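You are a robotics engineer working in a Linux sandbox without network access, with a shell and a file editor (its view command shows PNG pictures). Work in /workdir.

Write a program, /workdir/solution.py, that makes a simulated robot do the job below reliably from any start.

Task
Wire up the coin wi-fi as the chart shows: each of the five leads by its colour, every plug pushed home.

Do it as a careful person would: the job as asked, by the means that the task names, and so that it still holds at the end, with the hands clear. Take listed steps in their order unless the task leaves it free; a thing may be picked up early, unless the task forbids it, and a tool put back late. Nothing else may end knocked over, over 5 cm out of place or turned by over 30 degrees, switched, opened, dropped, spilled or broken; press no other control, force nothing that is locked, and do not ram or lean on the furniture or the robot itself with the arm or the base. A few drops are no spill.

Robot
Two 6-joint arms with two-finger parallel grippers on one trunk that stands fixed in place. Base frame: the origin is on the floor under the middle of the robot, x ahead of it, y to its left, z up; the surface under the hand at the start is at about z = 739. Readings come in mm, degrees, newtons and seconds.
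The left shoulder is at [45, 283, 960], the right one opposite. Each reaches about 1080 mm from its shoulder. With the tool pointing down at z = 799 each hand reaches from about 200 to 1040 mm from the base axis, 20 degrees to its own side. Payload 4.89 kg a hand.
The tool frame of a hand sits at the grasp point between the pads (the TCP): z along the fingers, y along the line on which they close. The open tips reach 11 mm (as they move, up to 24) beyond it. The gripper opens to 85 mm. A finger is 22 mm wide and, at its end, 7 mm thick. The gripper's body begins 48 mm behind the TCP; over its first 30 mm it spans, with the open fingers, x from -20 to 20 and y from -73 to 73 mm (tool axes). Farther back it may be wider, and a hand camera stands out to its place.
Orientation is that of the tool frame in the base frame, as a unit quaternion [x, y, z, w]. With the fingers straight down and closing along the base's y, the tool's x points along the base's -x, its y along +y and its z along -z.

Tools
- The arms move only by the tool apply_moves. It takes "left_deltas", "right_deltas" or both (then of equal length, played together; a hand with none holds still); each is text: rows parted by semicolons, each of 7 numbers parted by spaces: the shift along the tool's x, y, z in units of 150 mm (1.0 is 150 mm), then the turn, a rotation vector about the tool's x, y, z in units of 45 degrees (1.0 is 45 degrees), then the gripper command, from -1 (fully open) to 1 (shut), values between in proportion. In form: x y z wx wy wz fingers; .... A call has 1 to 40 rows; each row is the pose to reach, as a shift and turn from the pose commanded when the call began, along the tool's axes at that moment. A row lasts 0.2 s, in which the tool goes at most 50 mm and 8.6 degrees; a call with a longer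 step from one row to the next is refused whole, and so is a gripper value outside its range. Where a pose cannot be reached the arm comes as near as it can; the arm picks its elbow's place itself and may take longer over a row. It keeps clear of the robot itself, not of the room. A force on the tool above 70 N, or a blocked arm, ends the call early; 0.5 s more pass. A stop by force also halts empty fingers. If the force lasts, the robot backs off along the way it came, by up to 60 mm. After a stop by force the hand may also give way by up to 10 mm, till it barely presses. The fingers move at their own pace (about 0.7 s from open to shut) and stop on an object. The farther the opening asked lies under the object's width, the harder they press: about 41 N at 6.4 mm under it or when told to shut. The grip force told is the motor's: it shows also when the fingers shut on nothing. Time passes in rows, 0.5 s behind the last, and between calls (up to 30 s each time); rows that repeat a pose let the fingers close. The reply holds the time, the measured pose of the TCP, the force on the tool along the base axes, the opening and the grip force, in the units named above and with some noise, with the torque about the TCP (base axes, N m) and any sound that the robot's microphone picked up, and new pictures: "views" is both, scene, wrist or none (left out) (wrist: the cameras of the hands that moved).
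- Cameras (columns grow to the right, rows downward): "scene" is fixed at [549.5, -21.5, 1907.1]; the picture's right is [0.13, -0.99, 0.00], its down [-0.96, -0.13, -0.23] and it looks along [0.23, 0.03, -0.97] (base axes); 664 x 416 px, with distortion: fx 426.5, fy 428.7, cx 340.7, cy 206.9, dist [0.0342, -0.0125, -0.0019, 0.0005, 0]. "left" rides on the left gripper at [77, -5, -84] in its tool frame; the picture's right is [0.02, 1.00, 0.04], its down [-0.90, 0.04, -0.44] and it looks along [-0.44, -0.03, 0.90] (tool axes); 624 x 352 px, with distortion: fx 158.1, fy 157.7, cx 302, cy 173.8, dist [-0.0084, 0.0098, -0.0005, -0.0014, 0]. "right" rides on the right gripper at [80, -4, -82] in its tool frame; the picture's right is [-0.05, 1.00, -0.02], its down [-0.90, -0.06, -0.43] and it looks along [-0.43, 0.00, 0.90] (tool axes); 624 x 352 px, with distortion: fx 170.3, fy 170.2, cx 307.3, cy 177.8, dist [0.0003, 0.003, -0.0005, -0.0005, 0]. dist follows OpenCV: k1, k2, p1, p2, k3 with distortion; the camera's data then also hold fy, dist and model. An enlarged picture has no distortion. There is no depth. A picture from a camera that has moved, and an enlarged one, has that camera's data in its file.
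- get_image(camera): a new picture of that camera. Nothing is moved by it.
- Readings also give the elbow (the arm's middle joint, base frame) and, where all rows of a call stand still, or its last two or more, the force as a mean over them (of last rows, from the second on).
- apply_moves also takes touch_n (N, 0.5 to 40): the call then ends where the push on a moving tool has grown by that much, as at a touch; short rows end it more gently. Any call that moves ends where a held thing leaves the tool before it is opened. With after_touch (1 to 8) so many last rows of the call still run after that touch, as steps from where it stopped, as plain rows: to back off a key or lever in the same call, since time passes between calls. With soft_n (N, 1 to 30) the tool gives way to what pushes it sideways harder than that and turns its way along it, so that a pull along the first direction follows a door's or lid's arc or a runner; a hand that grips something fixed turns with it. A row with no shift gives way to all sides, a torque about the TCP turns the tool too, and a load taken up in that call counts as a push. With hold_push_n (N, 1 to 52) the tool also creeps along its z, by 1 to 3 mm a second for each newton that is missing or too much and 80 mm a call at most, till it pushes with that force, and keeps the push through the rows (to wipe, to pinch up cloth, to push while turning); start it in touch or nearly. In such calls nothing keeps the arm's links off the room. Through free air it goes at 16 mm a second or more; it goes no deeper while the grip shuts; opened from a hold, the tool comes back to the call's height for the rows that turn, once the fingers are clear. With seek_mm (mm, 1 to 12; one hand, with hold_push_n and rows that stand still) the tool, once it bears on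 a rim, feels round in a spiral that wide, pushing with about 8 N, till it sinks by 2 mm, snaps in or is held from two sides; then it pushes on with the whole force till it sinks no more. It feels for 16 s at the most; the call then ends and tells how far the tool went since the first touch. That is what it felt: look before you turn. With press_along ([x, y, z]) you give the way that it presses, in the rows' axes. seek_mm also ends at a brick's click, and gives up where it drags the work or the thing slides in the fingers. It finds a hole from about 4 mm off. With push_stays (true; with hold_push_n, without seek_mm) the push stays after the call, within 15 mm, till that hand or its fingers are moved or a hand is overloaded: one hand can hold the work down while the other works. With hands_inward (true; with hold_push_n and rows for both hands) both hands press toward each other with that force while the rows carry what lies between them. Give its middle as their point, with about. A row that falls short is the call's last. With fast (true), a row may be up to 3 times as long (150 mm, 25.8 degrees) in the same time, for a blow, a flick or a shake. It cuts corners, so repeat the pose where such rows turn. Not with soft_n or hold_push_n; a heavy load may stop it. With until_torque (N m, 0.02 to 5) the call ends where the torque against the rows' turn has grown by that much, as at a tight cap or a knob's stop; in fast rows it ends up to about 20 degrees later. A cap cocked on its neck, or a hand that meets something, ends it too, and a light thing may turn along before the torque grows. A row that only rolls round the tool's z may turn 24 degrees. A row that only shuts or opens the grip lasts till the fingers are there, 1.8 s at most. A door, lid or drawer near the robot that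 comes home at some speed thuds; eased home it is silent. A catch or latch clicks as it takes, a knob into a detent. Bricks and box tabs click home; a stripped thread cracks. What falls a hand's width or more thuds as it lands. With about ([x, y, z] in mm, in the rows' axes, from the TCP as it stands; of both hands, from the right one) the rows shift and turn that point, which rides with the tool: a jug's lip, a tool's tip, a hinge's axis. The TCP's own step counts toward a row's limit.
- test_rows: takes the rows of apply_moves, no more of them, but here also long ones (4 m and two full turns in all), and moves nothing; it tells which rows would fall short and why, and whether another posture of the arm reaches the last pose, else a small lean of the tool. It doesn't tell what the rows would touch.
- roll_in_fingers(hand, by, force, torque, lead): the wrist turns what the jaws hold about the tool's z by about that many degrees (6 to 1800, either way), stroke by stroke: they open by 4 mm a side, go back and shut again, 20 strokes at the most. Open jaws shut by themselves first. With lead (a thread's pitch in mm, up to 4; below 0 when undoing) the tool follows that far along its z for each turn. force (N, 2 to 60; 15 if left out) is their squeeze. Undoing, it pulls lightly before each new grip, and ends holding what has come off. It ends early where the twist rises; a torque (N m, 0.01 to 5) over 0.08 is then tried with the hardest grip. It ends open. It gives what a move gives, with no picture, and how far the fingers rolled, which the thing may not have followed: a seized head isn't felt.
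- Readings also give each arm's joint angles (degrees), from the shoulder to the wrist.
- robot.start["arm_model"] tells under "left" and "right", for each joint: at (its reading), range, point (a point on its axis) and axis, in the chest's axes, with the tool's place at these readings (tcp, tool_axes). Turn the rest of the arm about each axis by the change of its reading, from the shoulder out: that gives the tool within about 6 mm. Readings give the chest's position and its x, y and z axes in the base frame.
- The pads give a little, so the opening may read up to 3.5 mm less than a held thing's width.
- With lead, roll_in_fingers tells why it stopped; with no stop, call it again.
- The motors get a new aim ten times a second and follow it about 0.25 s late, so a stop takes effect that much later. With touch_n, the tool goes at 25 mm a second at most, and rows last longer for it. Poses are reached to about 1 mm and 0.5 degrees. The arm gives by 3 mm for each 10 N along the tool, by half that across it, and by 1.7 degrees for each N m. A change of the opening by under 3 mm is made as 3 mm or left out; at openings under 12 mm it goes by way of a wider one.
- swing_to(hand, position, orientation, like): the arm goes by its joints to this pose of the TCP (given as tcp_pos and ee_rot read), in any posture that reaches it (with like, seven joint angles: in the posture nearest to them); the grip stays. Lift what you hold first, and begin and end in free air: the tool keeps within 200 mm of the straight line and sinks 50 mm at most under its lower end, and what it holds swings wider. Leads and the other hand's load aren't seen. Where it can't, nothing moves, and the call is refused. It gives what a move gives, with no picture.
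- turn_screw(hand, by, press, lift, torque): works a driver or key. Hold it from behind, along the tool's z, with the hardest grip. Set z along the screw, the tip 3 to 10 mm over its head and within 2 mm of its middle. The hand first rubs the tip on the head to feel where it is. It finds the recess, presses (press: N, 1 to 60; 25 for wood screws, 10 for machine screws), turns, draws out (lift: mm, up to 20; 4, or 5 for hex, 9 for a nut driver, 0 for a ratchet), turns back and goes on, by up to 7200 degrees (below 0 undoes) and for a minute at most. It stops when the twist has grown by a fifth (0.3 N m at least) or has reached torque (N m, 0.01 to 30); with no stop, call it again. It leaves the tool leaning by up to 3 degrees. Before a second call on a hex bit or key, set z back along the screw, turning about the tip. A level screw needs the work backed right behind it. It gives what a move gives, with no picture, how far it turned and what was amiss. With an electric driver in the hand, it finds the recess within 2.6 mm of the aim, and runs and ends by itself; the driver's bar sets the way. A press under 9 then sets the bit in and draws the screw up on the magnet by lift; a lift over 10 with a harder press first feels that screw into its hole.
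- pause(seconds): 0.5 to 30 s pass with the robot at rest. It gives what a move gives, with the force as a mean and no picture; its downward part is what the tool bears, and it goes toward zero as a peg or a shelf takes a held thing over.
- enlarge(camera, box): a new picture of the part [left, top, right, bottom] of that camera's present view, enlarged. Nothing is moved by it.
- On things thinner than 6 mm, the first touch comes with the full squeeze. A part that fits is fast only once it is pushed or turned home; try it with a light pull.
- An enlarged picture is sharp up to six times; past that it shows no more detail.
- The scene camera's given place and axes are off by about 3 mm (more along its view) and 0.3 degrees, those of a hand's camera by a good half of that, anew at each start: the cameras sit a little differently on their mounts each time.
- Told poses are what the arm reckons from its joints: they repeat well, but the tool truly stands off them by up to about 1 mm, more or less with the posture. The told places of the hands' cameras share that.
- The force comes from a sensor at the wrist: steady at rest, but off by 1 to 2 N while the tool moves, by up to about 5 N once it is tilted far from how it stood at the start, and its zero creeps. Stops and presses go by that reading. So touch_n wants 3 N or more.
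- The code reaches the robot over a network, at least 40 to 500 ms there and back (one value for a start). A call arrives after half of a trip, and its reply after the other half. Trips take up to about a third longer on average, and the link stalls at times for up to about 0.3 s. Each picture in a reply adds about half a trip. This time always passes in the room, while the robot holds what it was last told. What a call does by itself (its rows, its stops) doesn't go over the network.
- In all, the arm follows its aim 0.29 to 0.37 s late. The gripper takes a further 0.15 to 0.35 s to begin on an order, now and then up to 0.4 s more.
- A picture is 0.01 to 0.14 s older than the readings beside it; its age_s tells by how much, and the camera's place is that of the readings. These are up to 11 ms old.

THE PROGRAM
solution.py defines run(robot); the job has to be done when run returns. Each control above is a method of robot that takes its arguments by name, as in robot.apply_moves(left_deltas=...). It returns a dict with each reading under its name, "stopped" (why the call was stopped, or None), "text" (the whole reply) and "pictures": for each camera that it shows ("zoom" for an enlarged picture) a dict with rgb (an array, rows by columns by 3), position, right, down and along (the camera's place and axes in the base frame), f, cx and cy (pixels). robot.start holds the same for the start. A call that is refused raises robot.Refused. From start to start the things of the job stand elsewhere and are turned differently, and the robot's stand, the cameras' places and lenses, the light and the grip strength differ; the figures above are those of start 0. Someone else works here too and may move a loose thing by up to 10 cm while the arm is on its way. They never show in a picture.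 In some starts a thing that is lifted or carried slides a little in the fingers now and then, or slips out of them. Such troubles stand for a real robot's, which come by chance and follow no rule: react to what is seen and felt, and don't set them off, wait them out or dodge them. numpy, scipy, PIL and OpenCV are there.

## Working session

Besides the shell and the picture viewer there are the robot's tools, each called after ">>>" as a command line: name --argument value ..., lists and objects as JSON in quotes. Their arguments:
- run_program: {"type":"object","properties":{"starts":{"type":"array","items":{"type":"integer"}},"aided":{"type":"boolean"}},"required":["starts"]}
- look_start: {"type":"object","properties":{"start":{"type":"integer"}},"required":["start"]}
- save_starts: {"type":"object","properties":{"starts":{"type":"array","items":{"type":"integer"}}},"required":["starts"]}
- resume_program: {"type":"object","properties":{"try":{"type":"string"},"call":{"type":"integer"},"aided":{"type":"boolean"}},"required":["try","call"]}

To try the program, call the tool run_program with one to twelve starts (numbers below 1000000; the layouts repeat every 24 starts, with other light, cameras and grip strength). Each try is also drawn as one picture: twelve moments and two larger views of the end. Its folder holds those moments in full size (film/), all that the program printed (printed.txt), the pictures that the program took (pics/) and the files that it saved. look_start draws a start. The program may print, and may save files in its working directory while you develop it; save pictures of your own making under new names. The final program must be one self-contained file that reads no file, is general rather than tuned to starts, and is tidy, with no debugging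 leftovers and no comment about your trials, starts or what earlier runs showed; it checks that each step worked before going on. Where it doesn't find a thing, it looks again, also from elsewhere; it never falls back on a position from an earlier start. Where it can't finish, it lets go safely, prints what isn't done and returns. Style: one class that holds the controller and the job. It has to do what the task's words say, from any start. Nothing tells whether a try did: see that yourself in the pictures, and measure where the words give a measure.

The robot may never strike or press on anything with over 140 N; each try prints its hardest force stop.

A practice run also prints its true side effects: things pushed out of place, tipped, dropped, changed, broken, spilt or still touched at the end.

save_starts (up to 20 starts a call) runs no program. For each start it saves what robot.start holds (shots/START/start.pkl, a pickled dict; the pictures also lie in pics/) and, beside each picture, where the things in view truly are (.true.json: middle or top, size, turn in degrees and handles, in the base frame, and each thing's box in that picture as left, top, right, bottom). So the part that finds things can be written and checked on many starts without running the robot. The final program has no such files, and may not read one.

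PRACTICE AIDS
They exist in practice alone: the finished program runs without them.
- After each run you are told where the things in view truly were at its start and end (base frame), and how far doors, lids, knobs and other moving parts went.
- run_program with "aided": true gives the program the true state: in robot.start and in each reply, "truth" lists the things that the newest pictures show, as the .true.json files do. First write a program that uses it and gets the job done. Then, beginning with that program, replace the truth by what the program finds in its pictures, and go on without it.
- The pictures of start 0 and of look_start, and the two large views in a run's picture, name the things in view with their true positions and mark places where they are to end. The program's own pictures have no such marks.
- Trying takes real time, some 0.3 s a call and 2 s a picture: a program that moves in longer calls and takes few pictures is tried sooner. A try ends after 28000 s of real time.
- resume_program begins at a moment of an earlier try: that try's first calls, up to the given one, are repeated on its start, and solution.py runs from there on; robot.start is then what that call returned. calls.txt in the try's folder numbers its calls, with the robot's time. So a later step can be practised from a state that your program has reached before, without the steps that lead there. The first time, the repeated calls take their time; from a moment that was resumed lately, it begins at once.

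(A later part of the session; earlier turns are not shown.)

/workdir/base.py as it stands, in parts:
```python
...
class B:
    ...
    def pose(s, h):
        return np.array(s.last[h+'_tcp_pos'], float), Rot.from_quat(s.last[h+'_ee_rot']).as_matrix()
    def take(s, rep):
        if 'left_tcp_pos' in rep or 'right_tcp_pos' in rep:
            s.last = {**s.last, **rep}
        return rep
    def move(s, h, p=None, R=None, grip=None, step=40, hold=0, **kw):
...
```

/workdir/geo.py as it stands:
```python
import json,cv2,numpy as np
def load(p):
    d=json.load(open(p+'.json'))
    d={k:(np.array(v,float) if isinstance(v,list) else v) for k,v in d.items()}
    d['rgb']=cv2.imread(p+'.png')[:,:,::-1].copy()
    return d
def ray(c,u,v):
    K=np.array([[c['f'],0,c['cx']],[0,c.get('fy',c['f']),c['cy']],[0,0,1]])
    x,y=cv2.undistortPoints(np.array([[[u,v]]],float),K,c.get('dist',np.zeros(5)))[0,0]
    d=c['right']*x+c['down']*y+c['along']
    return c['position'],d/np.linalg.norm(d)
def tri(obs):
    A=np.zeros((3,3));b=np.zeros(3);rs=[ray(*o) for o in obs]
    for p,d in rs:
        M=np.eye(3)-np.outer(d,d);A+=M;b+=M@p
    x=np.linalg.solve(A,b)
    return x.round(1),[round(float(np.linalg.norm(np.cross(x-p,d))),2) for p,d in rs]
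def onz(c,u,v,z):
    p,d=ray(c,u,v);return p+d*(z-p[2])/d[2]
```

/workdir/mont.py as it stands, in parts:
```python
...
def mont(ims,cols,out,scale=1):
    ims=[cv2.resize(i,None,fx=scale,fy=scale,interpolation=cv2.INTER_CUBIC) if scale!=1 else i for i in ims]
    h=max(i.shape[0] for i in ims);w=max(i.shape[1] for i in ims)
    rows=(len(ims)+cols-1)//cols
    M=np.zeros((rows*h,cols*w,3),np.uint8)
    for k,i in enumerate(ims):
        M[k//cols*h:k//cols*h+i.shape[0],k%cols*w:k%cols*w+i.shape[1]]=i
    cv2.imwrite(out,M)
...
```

View /workdir/v/a.png

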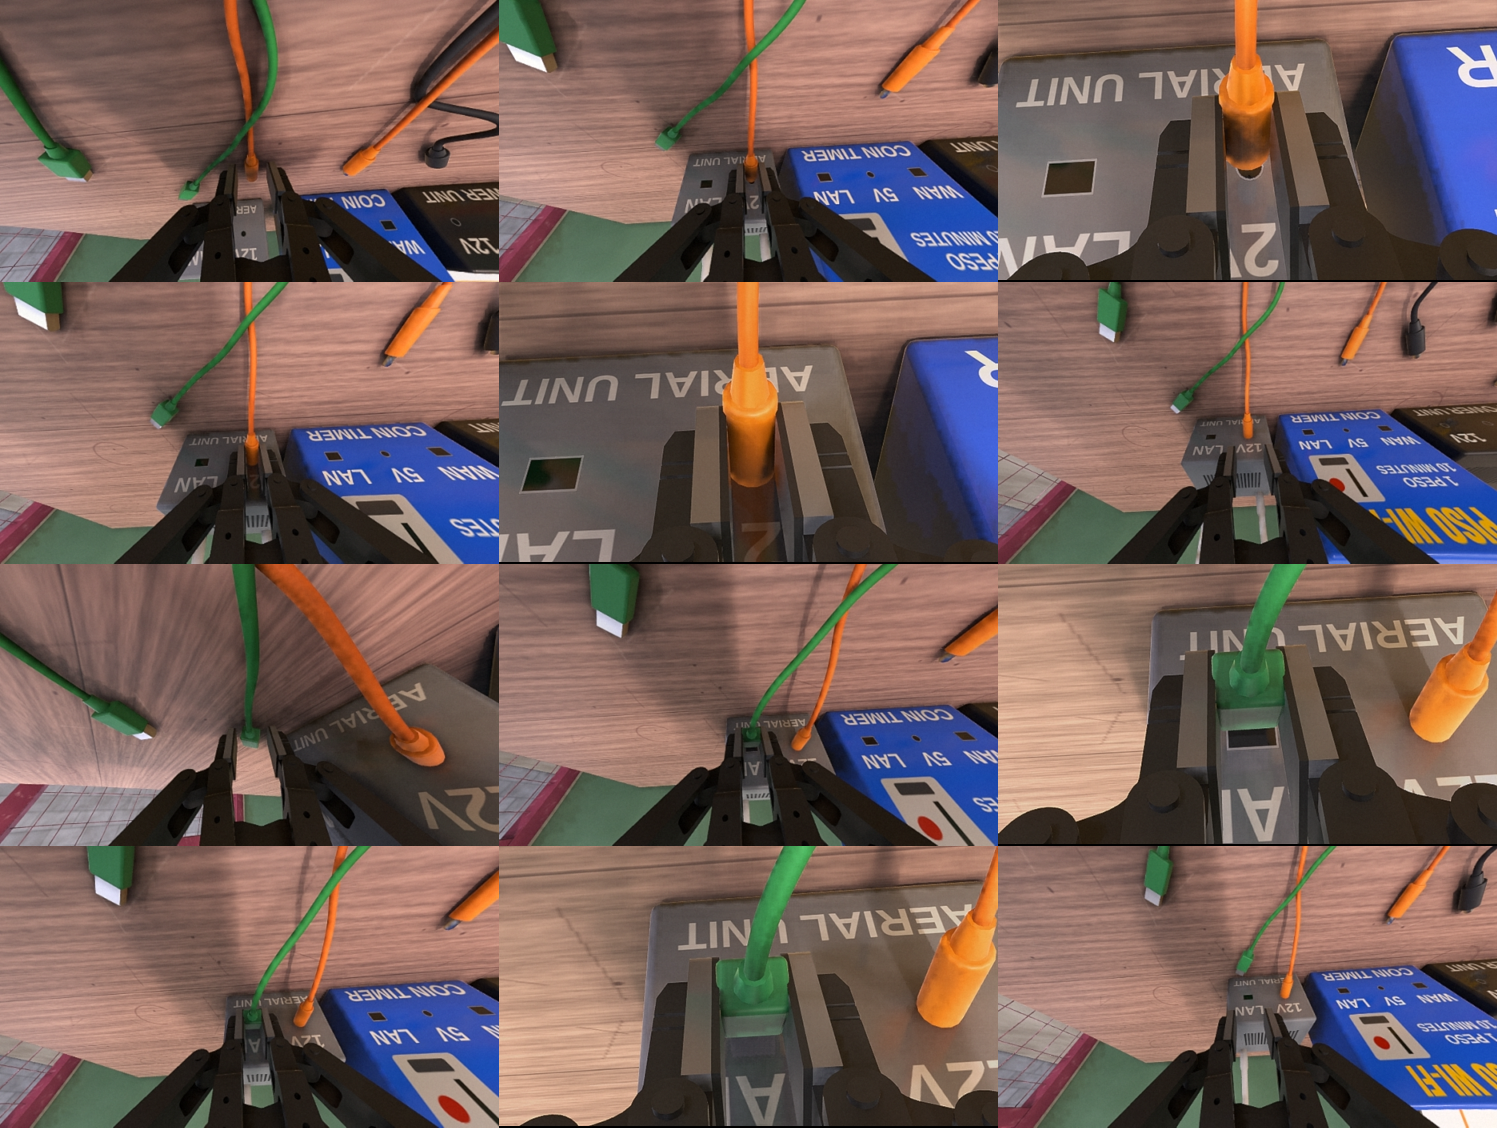

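```bash
cd /workdir; cat runs/005_start0/calls.txt | tr '\n' ';'; cat base.py > solution.py; cat >> solution.py <<'E'

def ax(yaw): return np.array([np.cos(np.radians(yaw)), np.sin(np.radians(yaw)), 0])
UP = np.array([0,0,1.])
def plugs(robot, name):
    T = robot.get_image(camera='scene')['truth']
    T = T['things'] if isinstance(T, dict) else T
    for t in T:
        if name == t['name']: print('   ', t['name'], t['centre'], t['yaw'], t['tilt'], t['foot_top_z'])
def tilt(b,h): return np.degrees(np.arccos(-b.pose(h)[1][2,2]))
def run(robot):
    b = B(robot); h='right'; b.grip[h]=1
    n = ax(-7.8); p0,R = b.pose(h); side=np.cross(UP,n)
    off = np.array([-11.8,0.37,29.55]); tip = off + R.T@n*9
    # face touch away from the socket
    b.move(h, p0+UP*8, R)
    b.move(h, p0+UP*8+n*14, R, touch_n=3, step=1.5)
    print('touch at', (b.pose(h)[0]-p0)@n, tilt(b,h))
    plugs(robot,'orange plug')
    b.move(h, p0+UP*8, R)
    b.move(h, p0+UP*2+side*2+n*3, R)
    rows = '; '.join(['0 0 0 0 0 0 1']*3)
    rep = b.take(robot.apply_moves(**{h+'_deltas': rows}, hold_push_n=9, seek_mm=4, press_along=list(R.T@n), about=list(tip)))
    print('\n'.join(l for l in rep['text'].split('\n') if not l.startswith(('left','chest'))))
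    print('rel', (b.pose(h)[0]-p0)@np.c_[n, side, UP], tilt(b,h))
    plugs(robot,'orange plug')
    for k in range(8):
        p,R1=b.pose(h)
        rows = ' '.join(f'{v:.5f}' for v in np.r_[R1.T@n*1.5/150,0,0,0,1])
        rep = b.take(robot.apply_moves(**{h+'_deltas': rows}))
        print((b.pose(h)[0]-p0)@np.c_[n, side, UP], tilt(b,h), rep['right_ft_force'], rep['right_moment'], rep.get('heard'))
    plugs(robot,'orange plug')
E
```

```text
1 0.2 s get_image;2 3.4 s apply_moves;3 4.9 s apply_moves;4 6.3 s apply_moves;5 8.2 s apply_moves;6 9.8 s apply_moves;7 11.3 s apply_moves;8 12.7 s apply_moves;9 13.4 s enlarge;10 13.9 s get_image;11 20.4 s apply_moves;12 21.1 s enlarge;13 21.6 s get_image;14 24.0 s apply_moves;15 25.4 s apply_moves;16 26.1 s get_image;17 26.6 s get_image;18 29.1 s apply_moves;19 30.7 s apply_moves;20 32.0 s apply_moves;21 34.0 s apply_moves;22 35.5 s apply_moves;23 37.9 s apply_moves;24 39.3 s apply_moves;25 40.0 s enlarge;26 40.5 s get_image;27 49.7 s apply_moves;28 50.4 s enlarge;29 50.9 s get_image;30 53.3 s apply_moves;31 54.6 s apply_moves;32 55.4 s get_image;
```

>>> resume_program --try "005_start0" --call 8 --aided true

```text
start 0: the program ran to its end; ended at 41 s after 16 calls; force stops 0; side effects: orange lead b is still touched; picture: runs/006_start0/film.png
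truly, at the start (base frame, mm): red lead middle [671.0, 235.0, 742.0]; red plug middle [779.0, 286.0, 745.0], turned -77.0 degrees; red plug middle [764.0, 218.0, 745.0], turned -69.0 degrees; yellow lead middle [720.0, 73.0, 742.0]; yellow plug middle [812.0, 86.0, 745.0], turned -95.0 degrees; yellow plug middle [832.0, 50.0, 745.0], turned -86.0 degrees; black lead middle [683.0, -108.0, 745.0]; black plug middle [760.0, -29.0, 745.0], turned -55.0 degrees; black plug middle [776.0, -95.0, 746.0], turned -55.0 degrees; orange lead middle [655.0, -193.0, 744.0]; orange plug middle [765.0, -162.0, 746.0], turned -99.0 degrees; orange plug middle [748.0, -258.0, 745.0], turned -101.0 degrees; green lead middle [665.0, -290.0, 743.0]; green plug middle [776.0, -339.0, 745.0], turned -137.0 degrees; green plug middle [696.0, -392.0, 745.0], turned -129.0 degrees
truly, at the end (base frame, mm): red lead middle [671.0, 235.0, 742.0]; red plug middle [779.0, 286.0, 745.0], turned -77.0 degrees; red plug middle [764.0, 218.0, 745.0], turned -69.0 degrees; yellow lead middle [720.0, 73.0, 742.0]; yellow plug middle [812.0, 86.0, 745.0], turned -95.0 degrees; yellow plug middle [832.0, 50.0, 745.0], turned -86.0 degrees; black lead middle [684.0, -109.0, 745.0]; black plug middle [760.0, -29.0, 745.0], turned -55.0 degrees; black plug middle [776.0, -95.0, 746.0], turned -55.0 degrees; orange lead middle [701.0, -223.0, 757.0]; orange plug middle [765.0, -160.0, 746.0], turned -102.0 degrees; orange plug middle [829.0, -289.0, 785.0], turned -97.0 degrees; green lead middle [697.0, -296.0, 755.0]; green plug middle [797.0, -375.0, 749.0], turned -148.0 degrees; green plug middle [698.0, -393.0, 745.0], turned -141.0 degrees
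o [ 804.8 -286.7  815.3] at [804.9, -286.4, 815.6] F [-0.8, -0.7, -0.6] M [0.09, -0.13, 0.0] w 11.7 None t 14.2
right to [ 818.7 -288.6  815.3] at [811.4, -287.6, 814.9] F [-0.9, -1.0, -0.8] M [0.1, -0.14, 0.03] w 11.7 stopped in row 8 (right hand): the force on the tool changed by as much as was asked; the commanded pose now lies on the row's line, as far along as the tool got t 16.6
touch at 6.661079762302428 24.90358927515119
    orange plug [765.0, -160.0, 746.0] -102.0 88 [737.0, 754.0]
    orange plug [819.0, -288.0, 793.0] -98.0 90 [786.0, 800.0]
right to [ 804.8 -286.7  815.3] at [805.0, -286.3, 816.0] F [-0.4, -0.8, -0.3] M [0.08, -0.07, 0.04] w 11.7 None t 18.2
right to [ 808.  -285.1  809.3] at [808.0, -284.9, 808.8] F [-0.3, -0.5, -0.4] M [0.05, -0.04, 0.02] w 11.7 None t 19.4
t: 30.1
right_tcp_pos: [817.4, -288.9, 807.5]
right_ee_rot: [0.062, 0.976, -0.007, 0.209]
right_ft_force: [-1.6, 0.4, -1.4]
right_mean force: [-7.62, 0.38, -1.63]
right_moment: [0.03, -0.1, 0.0]
right_grip_width: 12.0
right_gripper_force: 40.7
right_joint angles: [0.6, 43.7, 0.0, 91.7, 159.5, 92.5, 7.3]
right_elbow: [354.0, -409.9, 1267.0]
right joints allow a turn about the tool's z of: [160.0, -180.0]
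the right tool went since the first touch: [2.5, -2.4, -0.3]
stopped in row 3 (right hand): it sank and bears again, or is held from two sides; the commanded pose is now the measured one
rel [12.78199705 -0.46962904  0.2       ] 24.139407282756462
    orange plug [765.0, -160.0, 746.0] -102.0 88 [737.0, 754.0]
    orange plug [825.0, -289.0, 785.0] -95.0 87 [777.0, 794.0]
[12.76842549 -0.37055425  0.2       ] 24.1434255872593 [-3.8, -0.3, 0.3] [0.01, -0.03, -0.03] None
[12.96657506 -0.34341114  0.3       ] 23.78374185614344 [-10.3, 0.9, 1.7] [0.03, -0.02, 0.0] None
[13.05207829 -0.2307648   0.3       ] 23.55965378433603 [-12.9, 0.5, 1.7] [0.03, 0.06, -0.02] None
[14.15547247 -0.18055245  0.2       ] 23.557001963831482 [-13.8, 2.1, 1.5] [0.01, 0.1, -0.02] None
[16.4341925   0.13159337  0.2       ] 23.449005466222506 [-13.7, 1.0, 1.3] [0.11, 0.11, 0.0] snap
[16.73141685  0.17230804  0.1       ] 23.449005466222506 [-16.7, 1.6, 1.7] [0.11, 0.15, -0.01] None
[16.91599486  0.29852594  0.1       ] 23.200176365151222 [-20.6, 1.5, 2.2] [0.1, 0.23, -0.03] None
[17.22679077  0.24016582 -0.3       ] 22.977285191842512 [-23.4, 2.8, 2.2] [0.14, 0.27, 0.01] None
    orange plug [765.0, -160.0, 746.0] -102.0 88 [737.0, 754.0]
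    orange plug [829.0, -289.0, 785.0] -97.0 88 [777.0, 793.0]
```

```bash
cd /workdir; grep -v "elbow\|joint" $(ls -d runs/* | tail -1)/printed.txt | cut -c1-220
```

```text
right to [ 804.8 -286.7  815.3] at [804.9, -286.4, 815.6] F [-0.8, -0.7, -0.6] M [0.09, -0.13, 0.0] w 11.7 None t 14.2
right to [ 818.7 -288.6  815.3] at [811.4, -287.6, 814.9] F [-0.9, -1.0, -0.8] M [0.1, -0.14, 0.03] w 11.7 stopped in row 8 (right hand): the force on the tool changed by as much as was asked; the commanded pose now lies
touch at 6.661079762302428 24.90358927515119
    orange plug [765.0, -160.0, 746.0] -102.0 88 [737.0, 754.0]
    orange plug [819.0, -288.0, 793.0] -98.0 90 [786.0, 800.0]
right to [ 804.8 -286.7  815.3] at [805.0, -286.3, 816.0] F [-0.4, -0.8, -0.3] M [0.08, -0.07, 0.04] w 11.7 None t 18.2
right to [ 808.  -285.1  809.3] at [808.0, -284.9, 808.8] F [-0.3, -0.5, -0.4] M [0.05, -0.04, 0.02] w 11.7 None t 19.4
t: 30.1
right_tcp_pos: [817.4, -288.9, 807.5]
right_ee_rot: [0.062, 0.976, -0.007, 0.209]
right_ft_force: [-1.6, 0.4, -1.4]
right_mean force: [-7.62, 0.38, -1.63]
right_moment: [0.03, -0.1, 0.0]
right_grip_width: 12.0
right_gripper_force: 40.7
the right tool went since the first touch: [2.5, -2.4, -0.3]
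stopped in row 3 (right hand): it sank and bears again, or is held from two sides; the commanded pose is now the measured one
rel [12.78199705 -0.46962904  0.2       ] 24.139407282756462
    orange plug [765.0, -160.0, 746.0] -102.0 88 [737.0, 754.0]
    orange plug [825.0, -289.0, 785.0] -95.0 87 [777.0, 794.0]
[12.76842549 -0.37055425  0.2       ] 24.1434255872593 [-3.8, -0.3, 0.3] [0.01, -0.03, -0.03] None
[12.96657506 -0.34341114  0.3       ] 23.78374185614344 [-10.3, 0.9, 1.7] [0.03, -0.02, 0.0] None
[13.05207829 -0.2307648   0.3       ] 23.55965378433603 [-12.9, 0.5, 1.7] [0.03, 0.06, -0.02] None
[14.15547247 -0.18055245  0.2       ] 23.557001963831482 [-13.8, 2.1, 1.5] [0.01, 0.1, -0.02] None
[16.4341925   0.13159337  0.2       ] 23.449005466222506 [-13.7, 1.0, 1.3] [0.11, 0.11, 0.0] snap
[16.73141685  0.17230804  0.1       ] 23.449005466222506 [-16.7, 1.6, 1.7] [0.11, 0.15, -0.01] None
[16.91599486  0.29852594  0.1       ] 23.200176365151222 [-20.6, 1.5, 2.2] [0.1, 0.23, -0.03] None
[17.22679077  0.24016582 -0.3       ] 22.977285191842512 [-23.4, 2.8, 2.2] [0.14, 0.27, 0.01] None
    orange plug [765.0, -160.0, 746.0] -102.0 88 [737.0, 754.0]
    orange plug [829.0, -289.0, 785.0] -97.0 88 [777.0, 793.0]
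```

```bash
cd /workdir; cat >> geo.py <<'E'
def proj(c,P):
    d=np.asarray(P,float)-c['position'];z=d@c['along'];x=d@c['right']/z;y=d@c['down']/z
    if 'dist' in c:
        k1,k2,p1,p2,k3=c['dist'];r2=x*x+y*y;g=1+k1*r2+k2*r2*r2+k3*r2**3
        x,y=x*g+2*p1*x*y+p2*(r2+2*x*x),y*g+p1*(r2+2*y*y)+2*p2*x*y
    return np.stack([c['cx']+c['f']*x,c['cy']+c.get('fy',c['f'])*y],-1)
def ortho(c,o,eu,ev,us,vs):
    P=np.asarray(o)+us[None,:,None]*eu+vs[:,None,None]*ev
    m=proj(c,P).astype(np.float32)
    return cv2.remap(c['rgb'],m[...,0],m[...,1],cv2.INTER_CUBIC)
def ax(yaw): return np.array([np.cos(np.radians(yaw)), np.sin(np.radians(yaw)), 0])
UP=np.array([0,0,1.])
E
python3 -c "
from geo import *
P='runs/003_start0/pics/'
a,b,c,s=[load(P+n) for n in ['005_zoom','007_zoom','009_zoom','001_zoom']]
o=np.array([858.4,-162.1,739]);n=ax(-7.8);l=np.cross(UP,n)
us=np.arange(420,-250,-0.4);vs=np.arange(110,-10,-0.4)
ims=[ortho(k,o,l,UP,us,vs) for k in (a,b,c)]
def grid(im,us,vs):
    for u in range(-250,420,50):
        x=int((us[0]-u)/0.4);cv2.line(im,(x,0),(x,8),(255,0,0));cv2.putText(im,str(u),(x-10,20),0,0.4,(255,0,0))
for z in (90,165):
    ims.append(ortho(s,o+UP*z,l,n,us,np.arange(110,-10,-0.4)))
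for im in ims: grid(im,us,vs)
cv2.imwrite('v/a.png',np.vstack(ims)[:,:,::-1])
"
```

```text
(no output)
```

View /workdir/v/a.png

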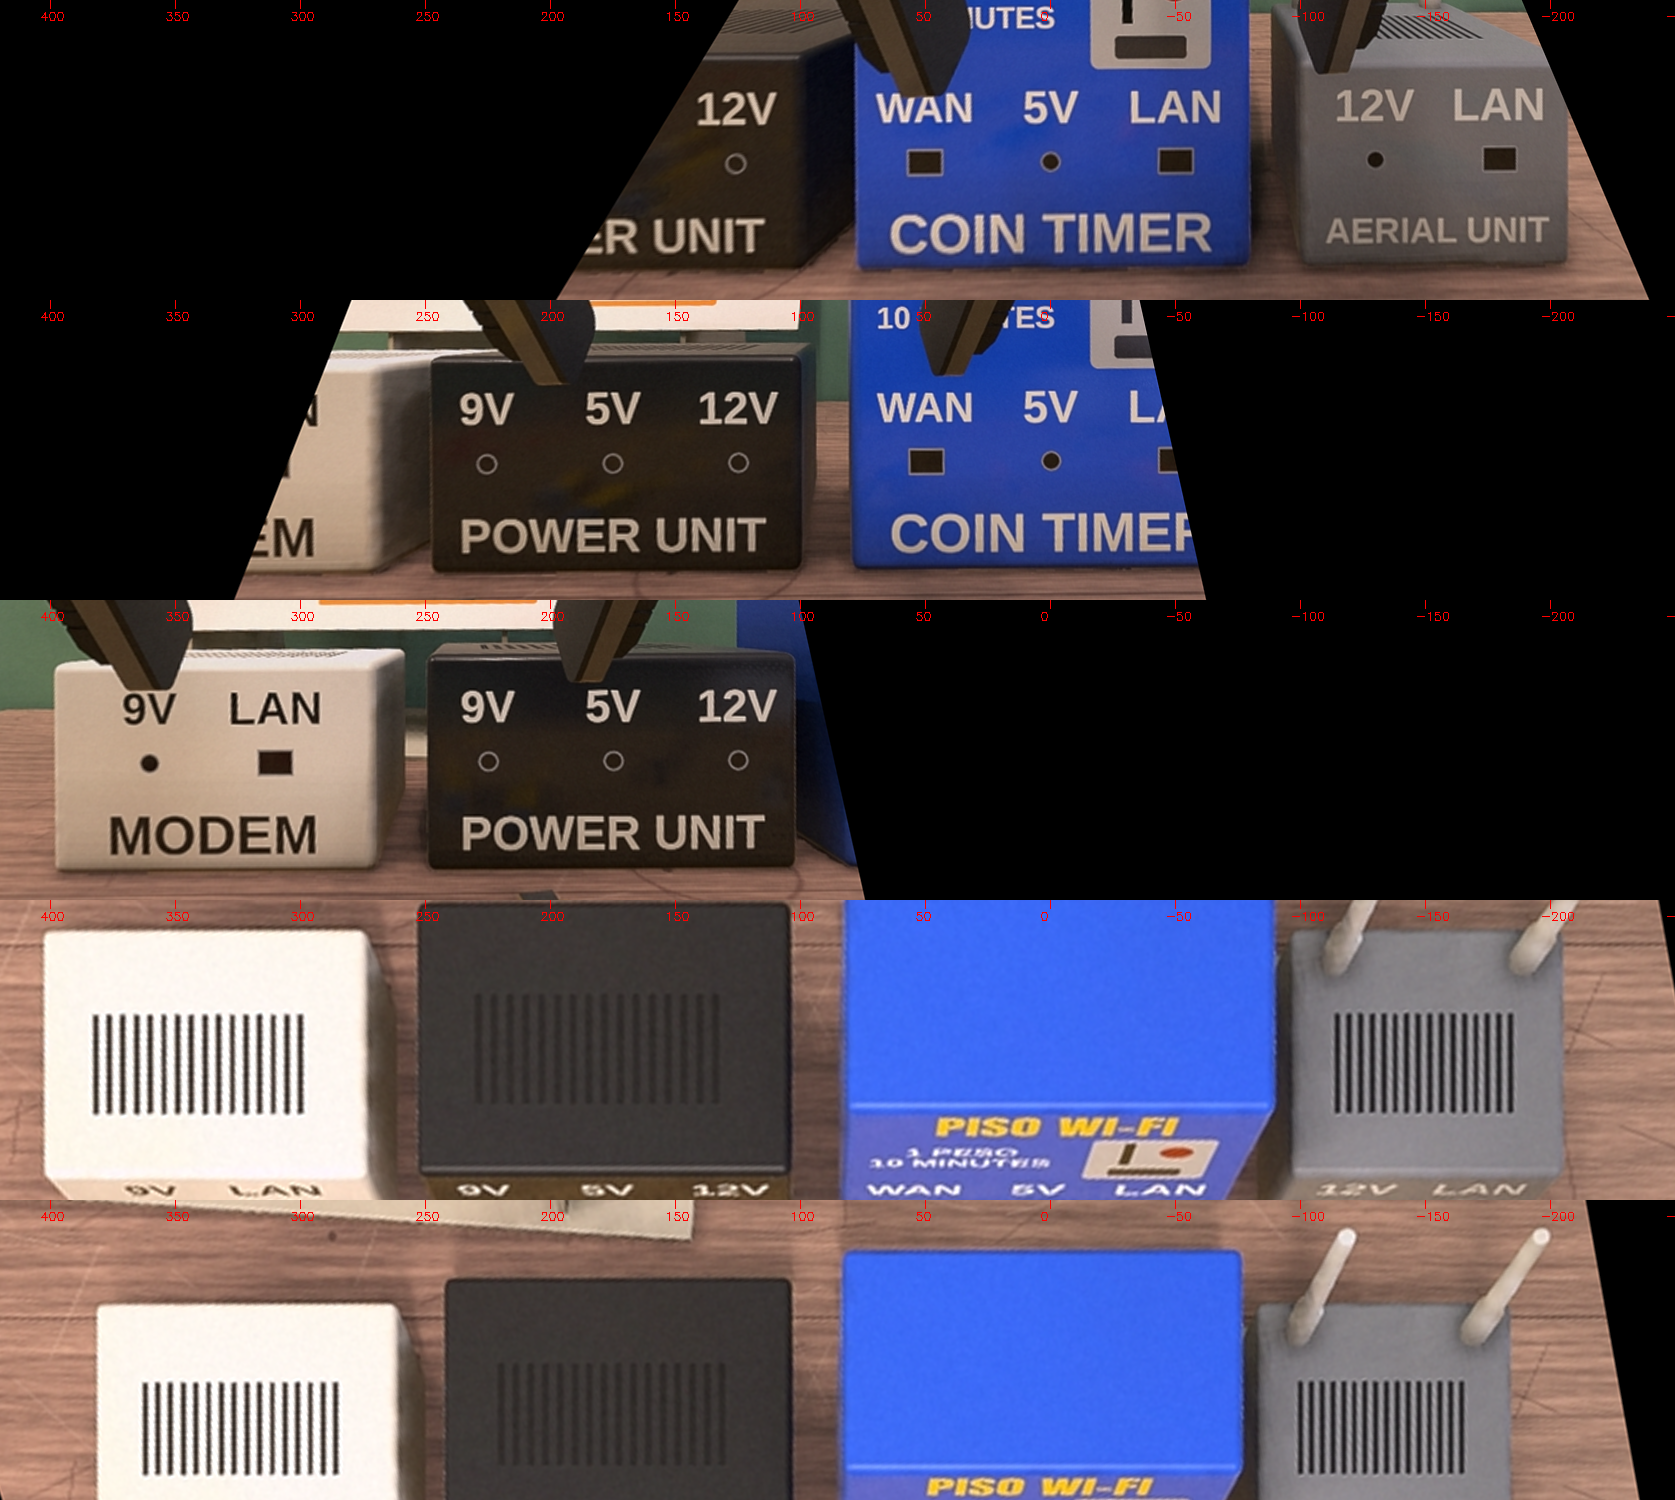

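```bash
cd /workdir; cat > row.py <<'E'
import numpy as np, cv2
from scipy.optimize import minimize
from geo import proj, ax, UP, ray, onz
# name: (y0,y1,depth,height)
UNITS={'modem':(270,400,100,85),'power':(100,250,110,89),'timer':(-80,80,90,168),'aerial':(-210,-100,100,85)}
def sample(img,uv):
    m=uv.reshape(1,-1,2).astype(np.float32)
    return cv2.remap(img,m[...,0],m[...,1],cv2.INTER_LINEAR)[0]
def find_row(pic,z=740.):
    rgb=cv2.GaussianBlur(pic['rgb'].astype(np.float32),(0,0),0.8)+4
    r,g,b=np.moveaxis(rgb,2,0);v=rgb.max(2);sat=1-rgb.min(2)/v
    blue=np.clip((b-r)/v*4-1.2,0,1)*np.clip((b-g)/v*10,0,1)*np.clip(v/30-1.5,0,1)
    lum=rgb.mean(2);top=np.percentile(lum,97)
    plain=np.clip(2.5-sat*7,0,1)
    look={'timer':blue,'modem':plain*np.clip(lum/top*4-2.2,0,1),'power':np.clip(2.5-lum/top*6,0,1),'aerial':plain*np.clip(1.5-abs(lum/top-0.5)*5,0,1)}
    model={}
    for k,(y0,y1,d,h) in UNITS.items():
        X,Y=np.meshgrid(np.linspace(4,d-4,8),np.linspace(y0+4,y1-4,12))
        inner=np.c_[X.ravel(),Y.ravel(),np.full(X.size,h)]
        t=np.linspace(0,1,12)
        rim=np.r_[np.c_[t*0+d+5,y0+t*(y1-y0),t*0+h],np.c_[t*0-8,y0+t*(y1-y0),t*0]]
        model[k]=(inner,rim)
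    def score(q):
        n=ax(q[2]);R=np.c_[n,np.cross(UP,n),UP];o=np.array([q[0],q[1],z]);s=0
        for k,(inner,rim) in model.items():
            w=2 if k=='timer' else 1
            s+=w*(sample(look[k],proj(pic,inner@R.T+o)).mean()-0.5*sample(look[k],proj(pic,rim@R.T+o)).mean())
        return s/5
    n,lab,st,cen=cv2.connectedComponentsWithStats(cv2.morphologyEx((blue>0.5).astype(np.uint8),cv2.MORPH_OPEN,np.ones((3,3))))
    c=[]
    for i in range(1,n):
        if st[i,4]<300: continue
        p=onz(pic,*cen[i],z+140)
        for yaw in range(-60,61,6):
            for dx in (10,30,50):
                q=np.r_[p[:2]-ax(yaw)[:2]*dx,yaw];c.append((score(q),q))
    c.sort(key=lambda t:-t[0])
    res=[minimize(lambda q:-score(q),q,method='Nelder-Mead',options=dict(initial_simplex=q+np.r_[np.zeros((1,3)),np.diag([10,10,3])],xatol=0.1,fatol=1e-4)) for _,q in c[:3]]
    b=min(res,key=lambda r:r.fun)
    return b.x,-b.fun
if __name__=='__main__':
    import pickle,json
    from geo import ortho
    from mont import mont
    ims=[];out={}
    for i in range(24):
        pic=pickle.load(open(f'shots/{i}/start.pkl','rb'))['pictures']['scene']
        q,s=find_row(pic)
        T=[t for t in json.load(open(f'shots/{i}/pics/000_scene.true.json'))['things'] if 'plug' in t['name']]
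        n=ax(q[2]);l=np.cross(UP,n);o=np.r_[q[:2],740]
        z=np.median([t['centre'][2] for t in T])-6
        print(i,q.round(1),round(s,2),z,' '.join(f"{t['name'][0]}({(t['centre']-o)@n:.0f},{(t['centre']-o)@l:.0f},{t['yaw']+90-q[2]:.0f})" for t in T))
        im=ortho(pic,o+UP*85,l,n,np.arange(430,-240,-1.5),np.arange(150,-60,-1.5))
        for y in (400,270,250,100,-100,-210): cv2.line(im,(int((430-y)/1.5),95),(int((430-y)/1.5),105),(255,0,0))
        ims.append(im[:,:,::-1])
    mont(ims,4,'v/a.png')
E
python3 row.py
```

```text
0 [ 858.9 -158.1   -7.5] 0.93 739.0 r(-137,430,20) r(-143,360,28) y(-78,236,2) y(-54,203,11) b(-115,115,42) b(-90,52,42) o(-93,-16,-2) o(-97,-114,-4) g(-59,-190,-40) g(-131,-253,-32)
1 [862.5  54.4  12. ] 0.96 745.0 r(-65,476,21) r(-111,379,27) y(-35,286,-6) y(-61,190,-3) b(-110,72,-38) b(-85,24,-8) o(-109,2,26) o(-86,-71,16) g(-132,-215,-29) g(-192,-259,-40)
2 [ 8.568e+02 -9.120e+01  8.000e-01] 0.89 734.0 r(-20,496,-10) r(-72,383,-23) y(-113,313,-17) y(-146,188,-28) b(-47,127,-11) b(-65,59,-4) o(-67,-63,-37) o(-56,-125,-24) g(-106,-73,21) g(-47,-172,32)
3 [873.5 -67.1  -7.3] 0.86 736.0 r(-146,409,35) r(-94,295,28) y(-84,206,28) y(-40,76,2) b(-54,169,31) b(-39,29,15) o(-51,-95,-7) o(-44,-221,8) g(-130,-104,-2) g(-134,-133,32)
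4 [ 8.608e+02 -7.620e+01 -8.000e-01] 0.91 734.0 r(-44,397,-37) r(-126,351,-55) y(-71,247,9) y(-96,144,-7) b(-134,115,43) b(-56,-61,4) o(-114,41,7) o(-36,-111,-9) g(-41,-188,-32) g(-57,-273,-26)
5 [ 829.  -262.9   -8.2] 0.94 745.0 r(-160,328,-59) r(-151,207,-44) y(-72,205,-22) y(-45,111,-8) b(-100,88,-2) b(-110,-33,-11) o(-51,-55,-1) o(-119,-113,-40) g(-102,-155,25) g(-44,-267,0)
6 [ 892.6 -136.3    9.2] 0.81 745.0 r(-129,336,-9) r(-164,281,11) y(-80,337,24) y(-87,229,17) b(-46,172,-4) b(-98,90,-3) o(-39,12,10) o(-38,-136,-20) g(-40,-169,-18) g(-183,-231,-36)
7 [ 877.9 -149.3   -1. ] 0.89 736.0 r(-159,466,36) r(-57,414,37) y(-75,156,11) y(-19,152,52) b(-175,48,33) b(-129,27,48) o(-36,-31,-9) o(-55,-84,12) g(-52,-56,22) g(-65,-180,28)
8 [ 842.5 -295.6  -11.6] 0.84 733.0 r(-107,489,-0) r(-49,415,21) y(-93,309,-51) y(-127,172,-50) b(-131,104,-12) b(-133,-34,-5) o(-51,16,10) o(-67,-47,14) g(-174,-104,18) g(-151,-200,9)
9 [883.7 -90.8 -10.1] 0.86 748.0 r(-203,390,35) r(-126,262,33) y(-120,188,30) y(-73,98,26) b(-52,144,-10) b(-78,40,-11) o(-34,53,-1) o(-68,-116,-29) g(-115,-143,-21) g(-168,-272,-40)
10 [874.3 -59.5  -2.6] 0.94 745.0 r(-140,296,31) r(-86,292,59) y(-46,193,3) y(-142,102,-7) b(-86,147,15) b(-73,60,9) o(-92,-31,-15) o(-85,-96,-13) g(-143,-46,7) g(-172,-148,21)
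11 [885.4 -88.3   2.5] 0.82 730.0 r(-54,428,3) r(-55,354,36) y(-82,222,-4) y(-42,142,7) b(-58,117,11) b(-22,-17,-3) o(-46,-91,-41) o(-100,-155,-17) g(-78,-93,-49) g(-220,-207,-80)
12 [879.4 -77.7  -2.8] 0.89 739.0 r(-201,307,34) r(-140,229,12) y(-99,285,14) y(-76,188,14) b(-32,151,-13) b(-25,26,-21) o(-126,-23,8) o(-119,-83,18) g(-94,-61,4) g(-140,-209,-20)
13 [ 854.3 -191.7   -1.3] 0.9 740.0 r(-2,495,-23) r(-55,338,-51) y(-85,305,-12) y(-88,167,-26) b(-145,25,0) b(-119,-61,1) o(-98,-29,-1) o(-28,-78,17) g(-134,-171,-18) g(-135,-290,-20)
14 [ 879.9 -132.7    6.5] 0.93 740.0 r(-71,481,-11) r(-129,386,-9) y(-189,219,35) y(-96,119,21) b(-42,164,-19) b(-75,70,-19) o(-94,37,-17) o(-68,-89,-28) g(-116,-173,57) g(-83,-201,56)
15 [871.   99.3  13.6] 0.87 736.0 r(18,480,-43) r(-79,370,-67) y(-83,238,-48) y(-148,170,-51) b(-123,134,7) b(-121,70,16) o(-95,45,31) o(-55,-143,-26) g(-45,-38,-22) g(-120,-182,-47)
16 [886.5 -78.5   9.8] 0.9 734.0 r(-161,322,25) r(-121,259,46) y(-84,299,10) y(-65,201,10) b(-41,51,-17) b(-24,-2,18) o(-19,79,-51) o(-93,37,-27) g(-64,-220,54) g(-39,-284,76)
17 [ 877.7 -102.4   -4.6] 0.9 738.0 r(-76,487,-29) r(-83,328,-25) y(-34,293,14) y(-32,198,-22) b(-142,198,40) b(-60,66,5) o(-43,-17,-0) o(-103,-123,-3) g(-128,-217,-8) g(-92,-257,30)
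18 [ 812.7 -399.3  -13.9] 0.89 739.0 r(31,450,-1) r(-42,363,12) y(-136,214,-1) y(-131,120,-1) b(-25,106,15) b(-67,-74,-33) o(-128,-7,16) o(-56,-148,7) g(-134,-75,-21) g(-223,-189,-42)
19 [876.  -49.4  -1.1] 0.92 745.0 r(-117,442,19) r(-140,327,12) y(-58,204,-49) y(-164,88,-79) b(-69,147,-3) b(-111,53,5) o(-68,-9,-5) o(-44,-75,18) g(-84,-180,-40) g(-63,-242,-8)
20 [ 898.2 -108.8    7.9] 0.95 738.0 r(-107,453,-38) r(-98,369,-22) y(-108,250,-36) y(-149,140,0) b(-93,60,-9) b(-58,-8,2) o(-60,65,-12) o(-56,-54,10) g(-70,-156,29) g(-1,-277,11)
21 [853.5 -72.1  -6.7] 0.87 742.0 r(-175,365,20) r(-105,248,7) y(-191,215,40) y(-111,113,34) b(-70,204,-13) b(-35,26,-43) o(-59,-10,19) o(-52,-167,11) g(-38,-127,17) g(-42,-263,20)
22 [ 903.1 -158.1    5.3] 0.91 731.0 r(-209,344,-39) r(-242,232,-26) y(-26,274,-34) y(-44,230,-28) b(-121,118,31) b(-55,-43,-4) o(-100,47,-1) o(-81,-127,-29) g(-61,-202,47) g(34,-314,25)
23 [899.5 -91.    4. ] 0.93 742.0 r(-155,399,-73) r(-187,367,-40) y(-77,310,-8) y(-128,203,-10) b(-60,157,-65) b(-68,68,-41) o(-95,35,11) o(-43,-100,-8) g(-185,-121,46) g(-110,-216,56)
```

View /workdir/v/a.png

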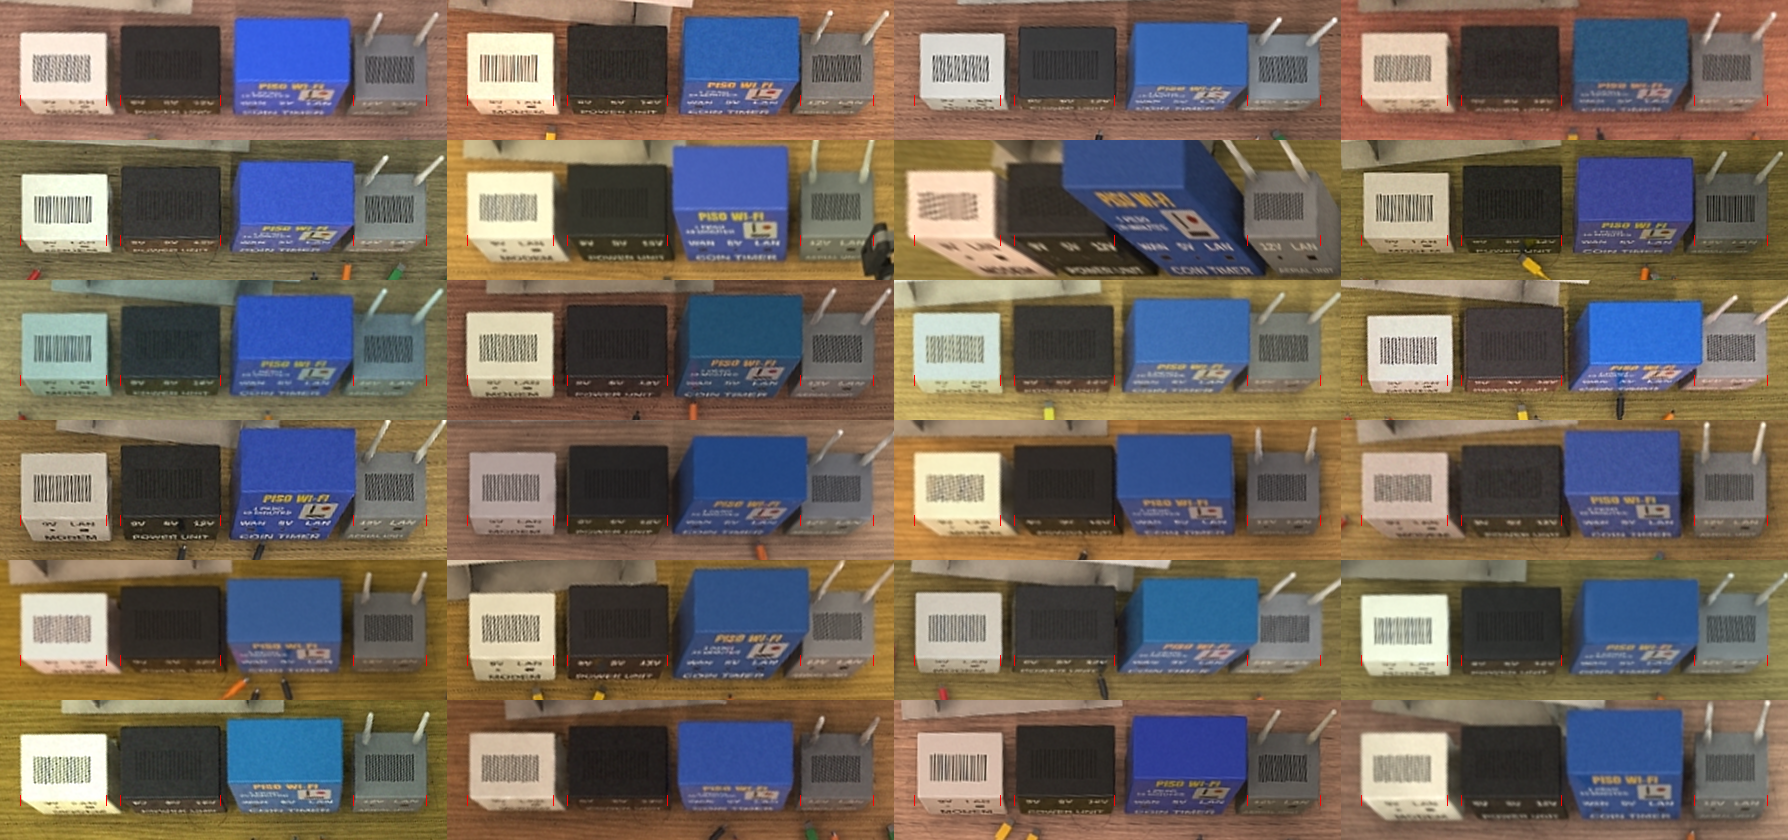

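```bash
cd /workdir; cat > base2.py <<'E'
import sys; sys.path.insert(0,'/workdir')
import numpy as np, cv2, pickle, os, json
from scipy.spatial.transform import Rotation as Rot
from geo import proj, ax, UP
from row import find_row

def toolR(yaw, tilt, roll=0):
    R0 = np.array([[-1.,0,0],[0,1,0],[0,0,-1]])
    return Rot.from_euler('z', yaw, degrees=True).as_matrix() @ Rot.from_euler('x', roll, degrees=True).as_matrix() @ Rot.from_euler('y', -tilt, degrees=True).as_matrix() @ R0

class B:
    def __init__(s, robot):
        s.r = robot; s.last = robot.start; s.grip = {'left': -1., 'right': -1.}; s.n = 0
        s.cmd = {h: s.pose(h) for h in s.grip}; s.log=[]
        s.cam = {}
        for h in s.grip:
            if h in robot.start['pictures']:
                c = robot.start['pictures'][h]; p, R = s.pose(h)
                s.cam[h] = {**{k:v for k,v in c.items() if k!='rgb'}, 'position': R.T@(c['position']-p), **{k: R.T@c[k] for k in ('right','down','along')}}
        s.scene = robot.start['pictures'].get('scene')
    def camera(s, h):
        if h == 'scene': return s.scene
        p, R = s.pose(h); c = s.cam[h]
        return {**c, 'position': p+R@c['position'], **{k: R@c[k] for k in ('right','down','along')}}
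    def pose(s, h):
        return np.array(s.last[h+'_tcp_pos'], float), Rot.from_quat(s.last[h+'_ee_rot']).as_matrix()
    def take(s, rep):
        if 'left_tcp_pos' in rep or 'right_tcp_pos' in rep:
            s.last = {**s.last, **rep}
        return rep
    def moves(s, goals, step=45, hold=0, **kw):
        D = {}; n = 1
        for h,(p,R) in goals.items():
            p0, R0 = s.cmd[h]
            D[h] = (R0.T @ (np.asarray(p,float) - p0), Rot.from_matrix(R0.T @ R).as_rotvec(degrees=True))
            n = int(max(n, np.ceil(np.linalg.norm(D[h][0])/step), np.ceil(np.linalg.norm(D[h][1])/8)))
        args = {}
        for h,(d,w) in D.items():
            rows = [np.r_[d*k/n/150, w*k/n/45, s.grip[h]] for k in range(1, n+1)]
            rows += [rows[-1]]*hold
            args[h+'_deltas'] = '; '.join(' '.join(f'{v:.5f}' for v in r) for r in rows)
        rep = s.take(s.r.apply_moves(**args, **kw))
        for h,(p,R) in goals.items():
            s.cmd[h] = s.pose(h) if rep['stopped'] else (np.asarray(p,float), R)
            print(h, 'to', np.round(p,1), 'err', np.round(s.pose(h)[0]-p,1), np.round(Rot.from_matrix(R.T@s.pose(h)[1]).as_rotvec(degrees=True),2), 'F', rep[h+'_ft_force'], 'w', rep[h+'_grip_width'], rep['stopped'], rep.get('heard'), 't', rep['t'])
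        return rep
    def move(s, h, p=None, R=None, grip=None, **kw):
        if grip is not None: s.grip[h] = grip
        return s.moves({h: (s.cmd[h][0] if p is None else p, s.cmd[h][1] if R is None else R)}, **kw)
    def keep(s, tag, rep, cam, **extra):
        pic = rep['pictures'][cam]
        s.log.append(dict(tag=tag, pic=pic, truth=rep.get('truth'), state={k:v for k,v in s.last.items() if k not in('pictures','truth','text')}, **extra))
        return pic
    def zoom(s, cam, P, times, tag, **extra):
        c = s.camera(cam); u, v = proj(c, P); w, h = (664,416) if cam=='scene' else (624,352)
        hw = w/2/times; hh = h/2/times
        u = np.clip(u, hw, w-hw); v = np.clip(v, hh, h-hh)
        return s.keep(tag, s.r.enlarge(camera=cam, box=[int(round(x)) for x in (u-hw, v-hh, u+hw, v+hh)]), 'zoom', cam=cam, **extra) if False else s._z(cam,[int(round(x)) for x in (u-hw, v-hh, u+hw, v+hh)],tag,extra)
    def _z(s, cam, box, tag, extra):
        return s.keep(tag, s.r.enlarge(camera=cam, box=box), 'zoom', camname=cam, **extra)
    def dump(s, **kw):
        pickle.dump(dict(log=s.log, **kw), open('log.pkl','wb'))
E
cat > solution.py <<'E'
import sys; sys.path.insert(0,'/workdir')
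from base2 import *
def run(robot):
    b = B(robot)
    rep = b.moves({'left':([350,450,1050],toolR(0,0)),'right':([350,-450,1050],toolR(0,0))}, views='scene')
    pic = b.keep('scene', rep, 'scene')
    q, sc = find_row(pic); print(q, sc)
    n = ax(q[2]); l = np.cross(UP,n); o = np.r_[q[:2],740]
    T = rep['truth']; T = T['things'] if isinstance(T, dict) else T
    W = lambda x,y,z: o+x*n+y*l+z*UP
    for y in (-220,-20,200,420):
        b.zoom('scene', W(-120,y,0), pic['f']and 0.0+np.linalg.norm(W(-120,y,0)-pic['position'])/pic['f']/0.75, 'tile')
    P = sorted([t for t in T if 'plug' in t['name']], key=lambda t: (t['centre']-o)@l)
    for h, sel, ys in (('right', P[:6:2]+[P[3]], (-155,0)), ('left', P[:5:-1], (335,175))):
        for t in sel:
            R = toolR(q[2], -10); c = np.array(t['centre'])
            b.move(h, c+UP*300-R@b.cam[h]['position'], R, hold=1)
            b.zoom(h, c, 300/b.cam[h]['f']/0.4, 'top', target=t)
        for y in ys:
            R = toolR(q[2], 25)
            b.move(h, W(-110,y,130), R, hold=1)
            b.zoom(h, W(0,y,45), 260/b.cam[h]['f']/0.4, 'face', y=y)
        b.move(h, [350, 450 if h=='left' else -450, 1050], toolR(0,0))
    b.dump(q=q, truth=T)
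E
```

```text
(no output)
```

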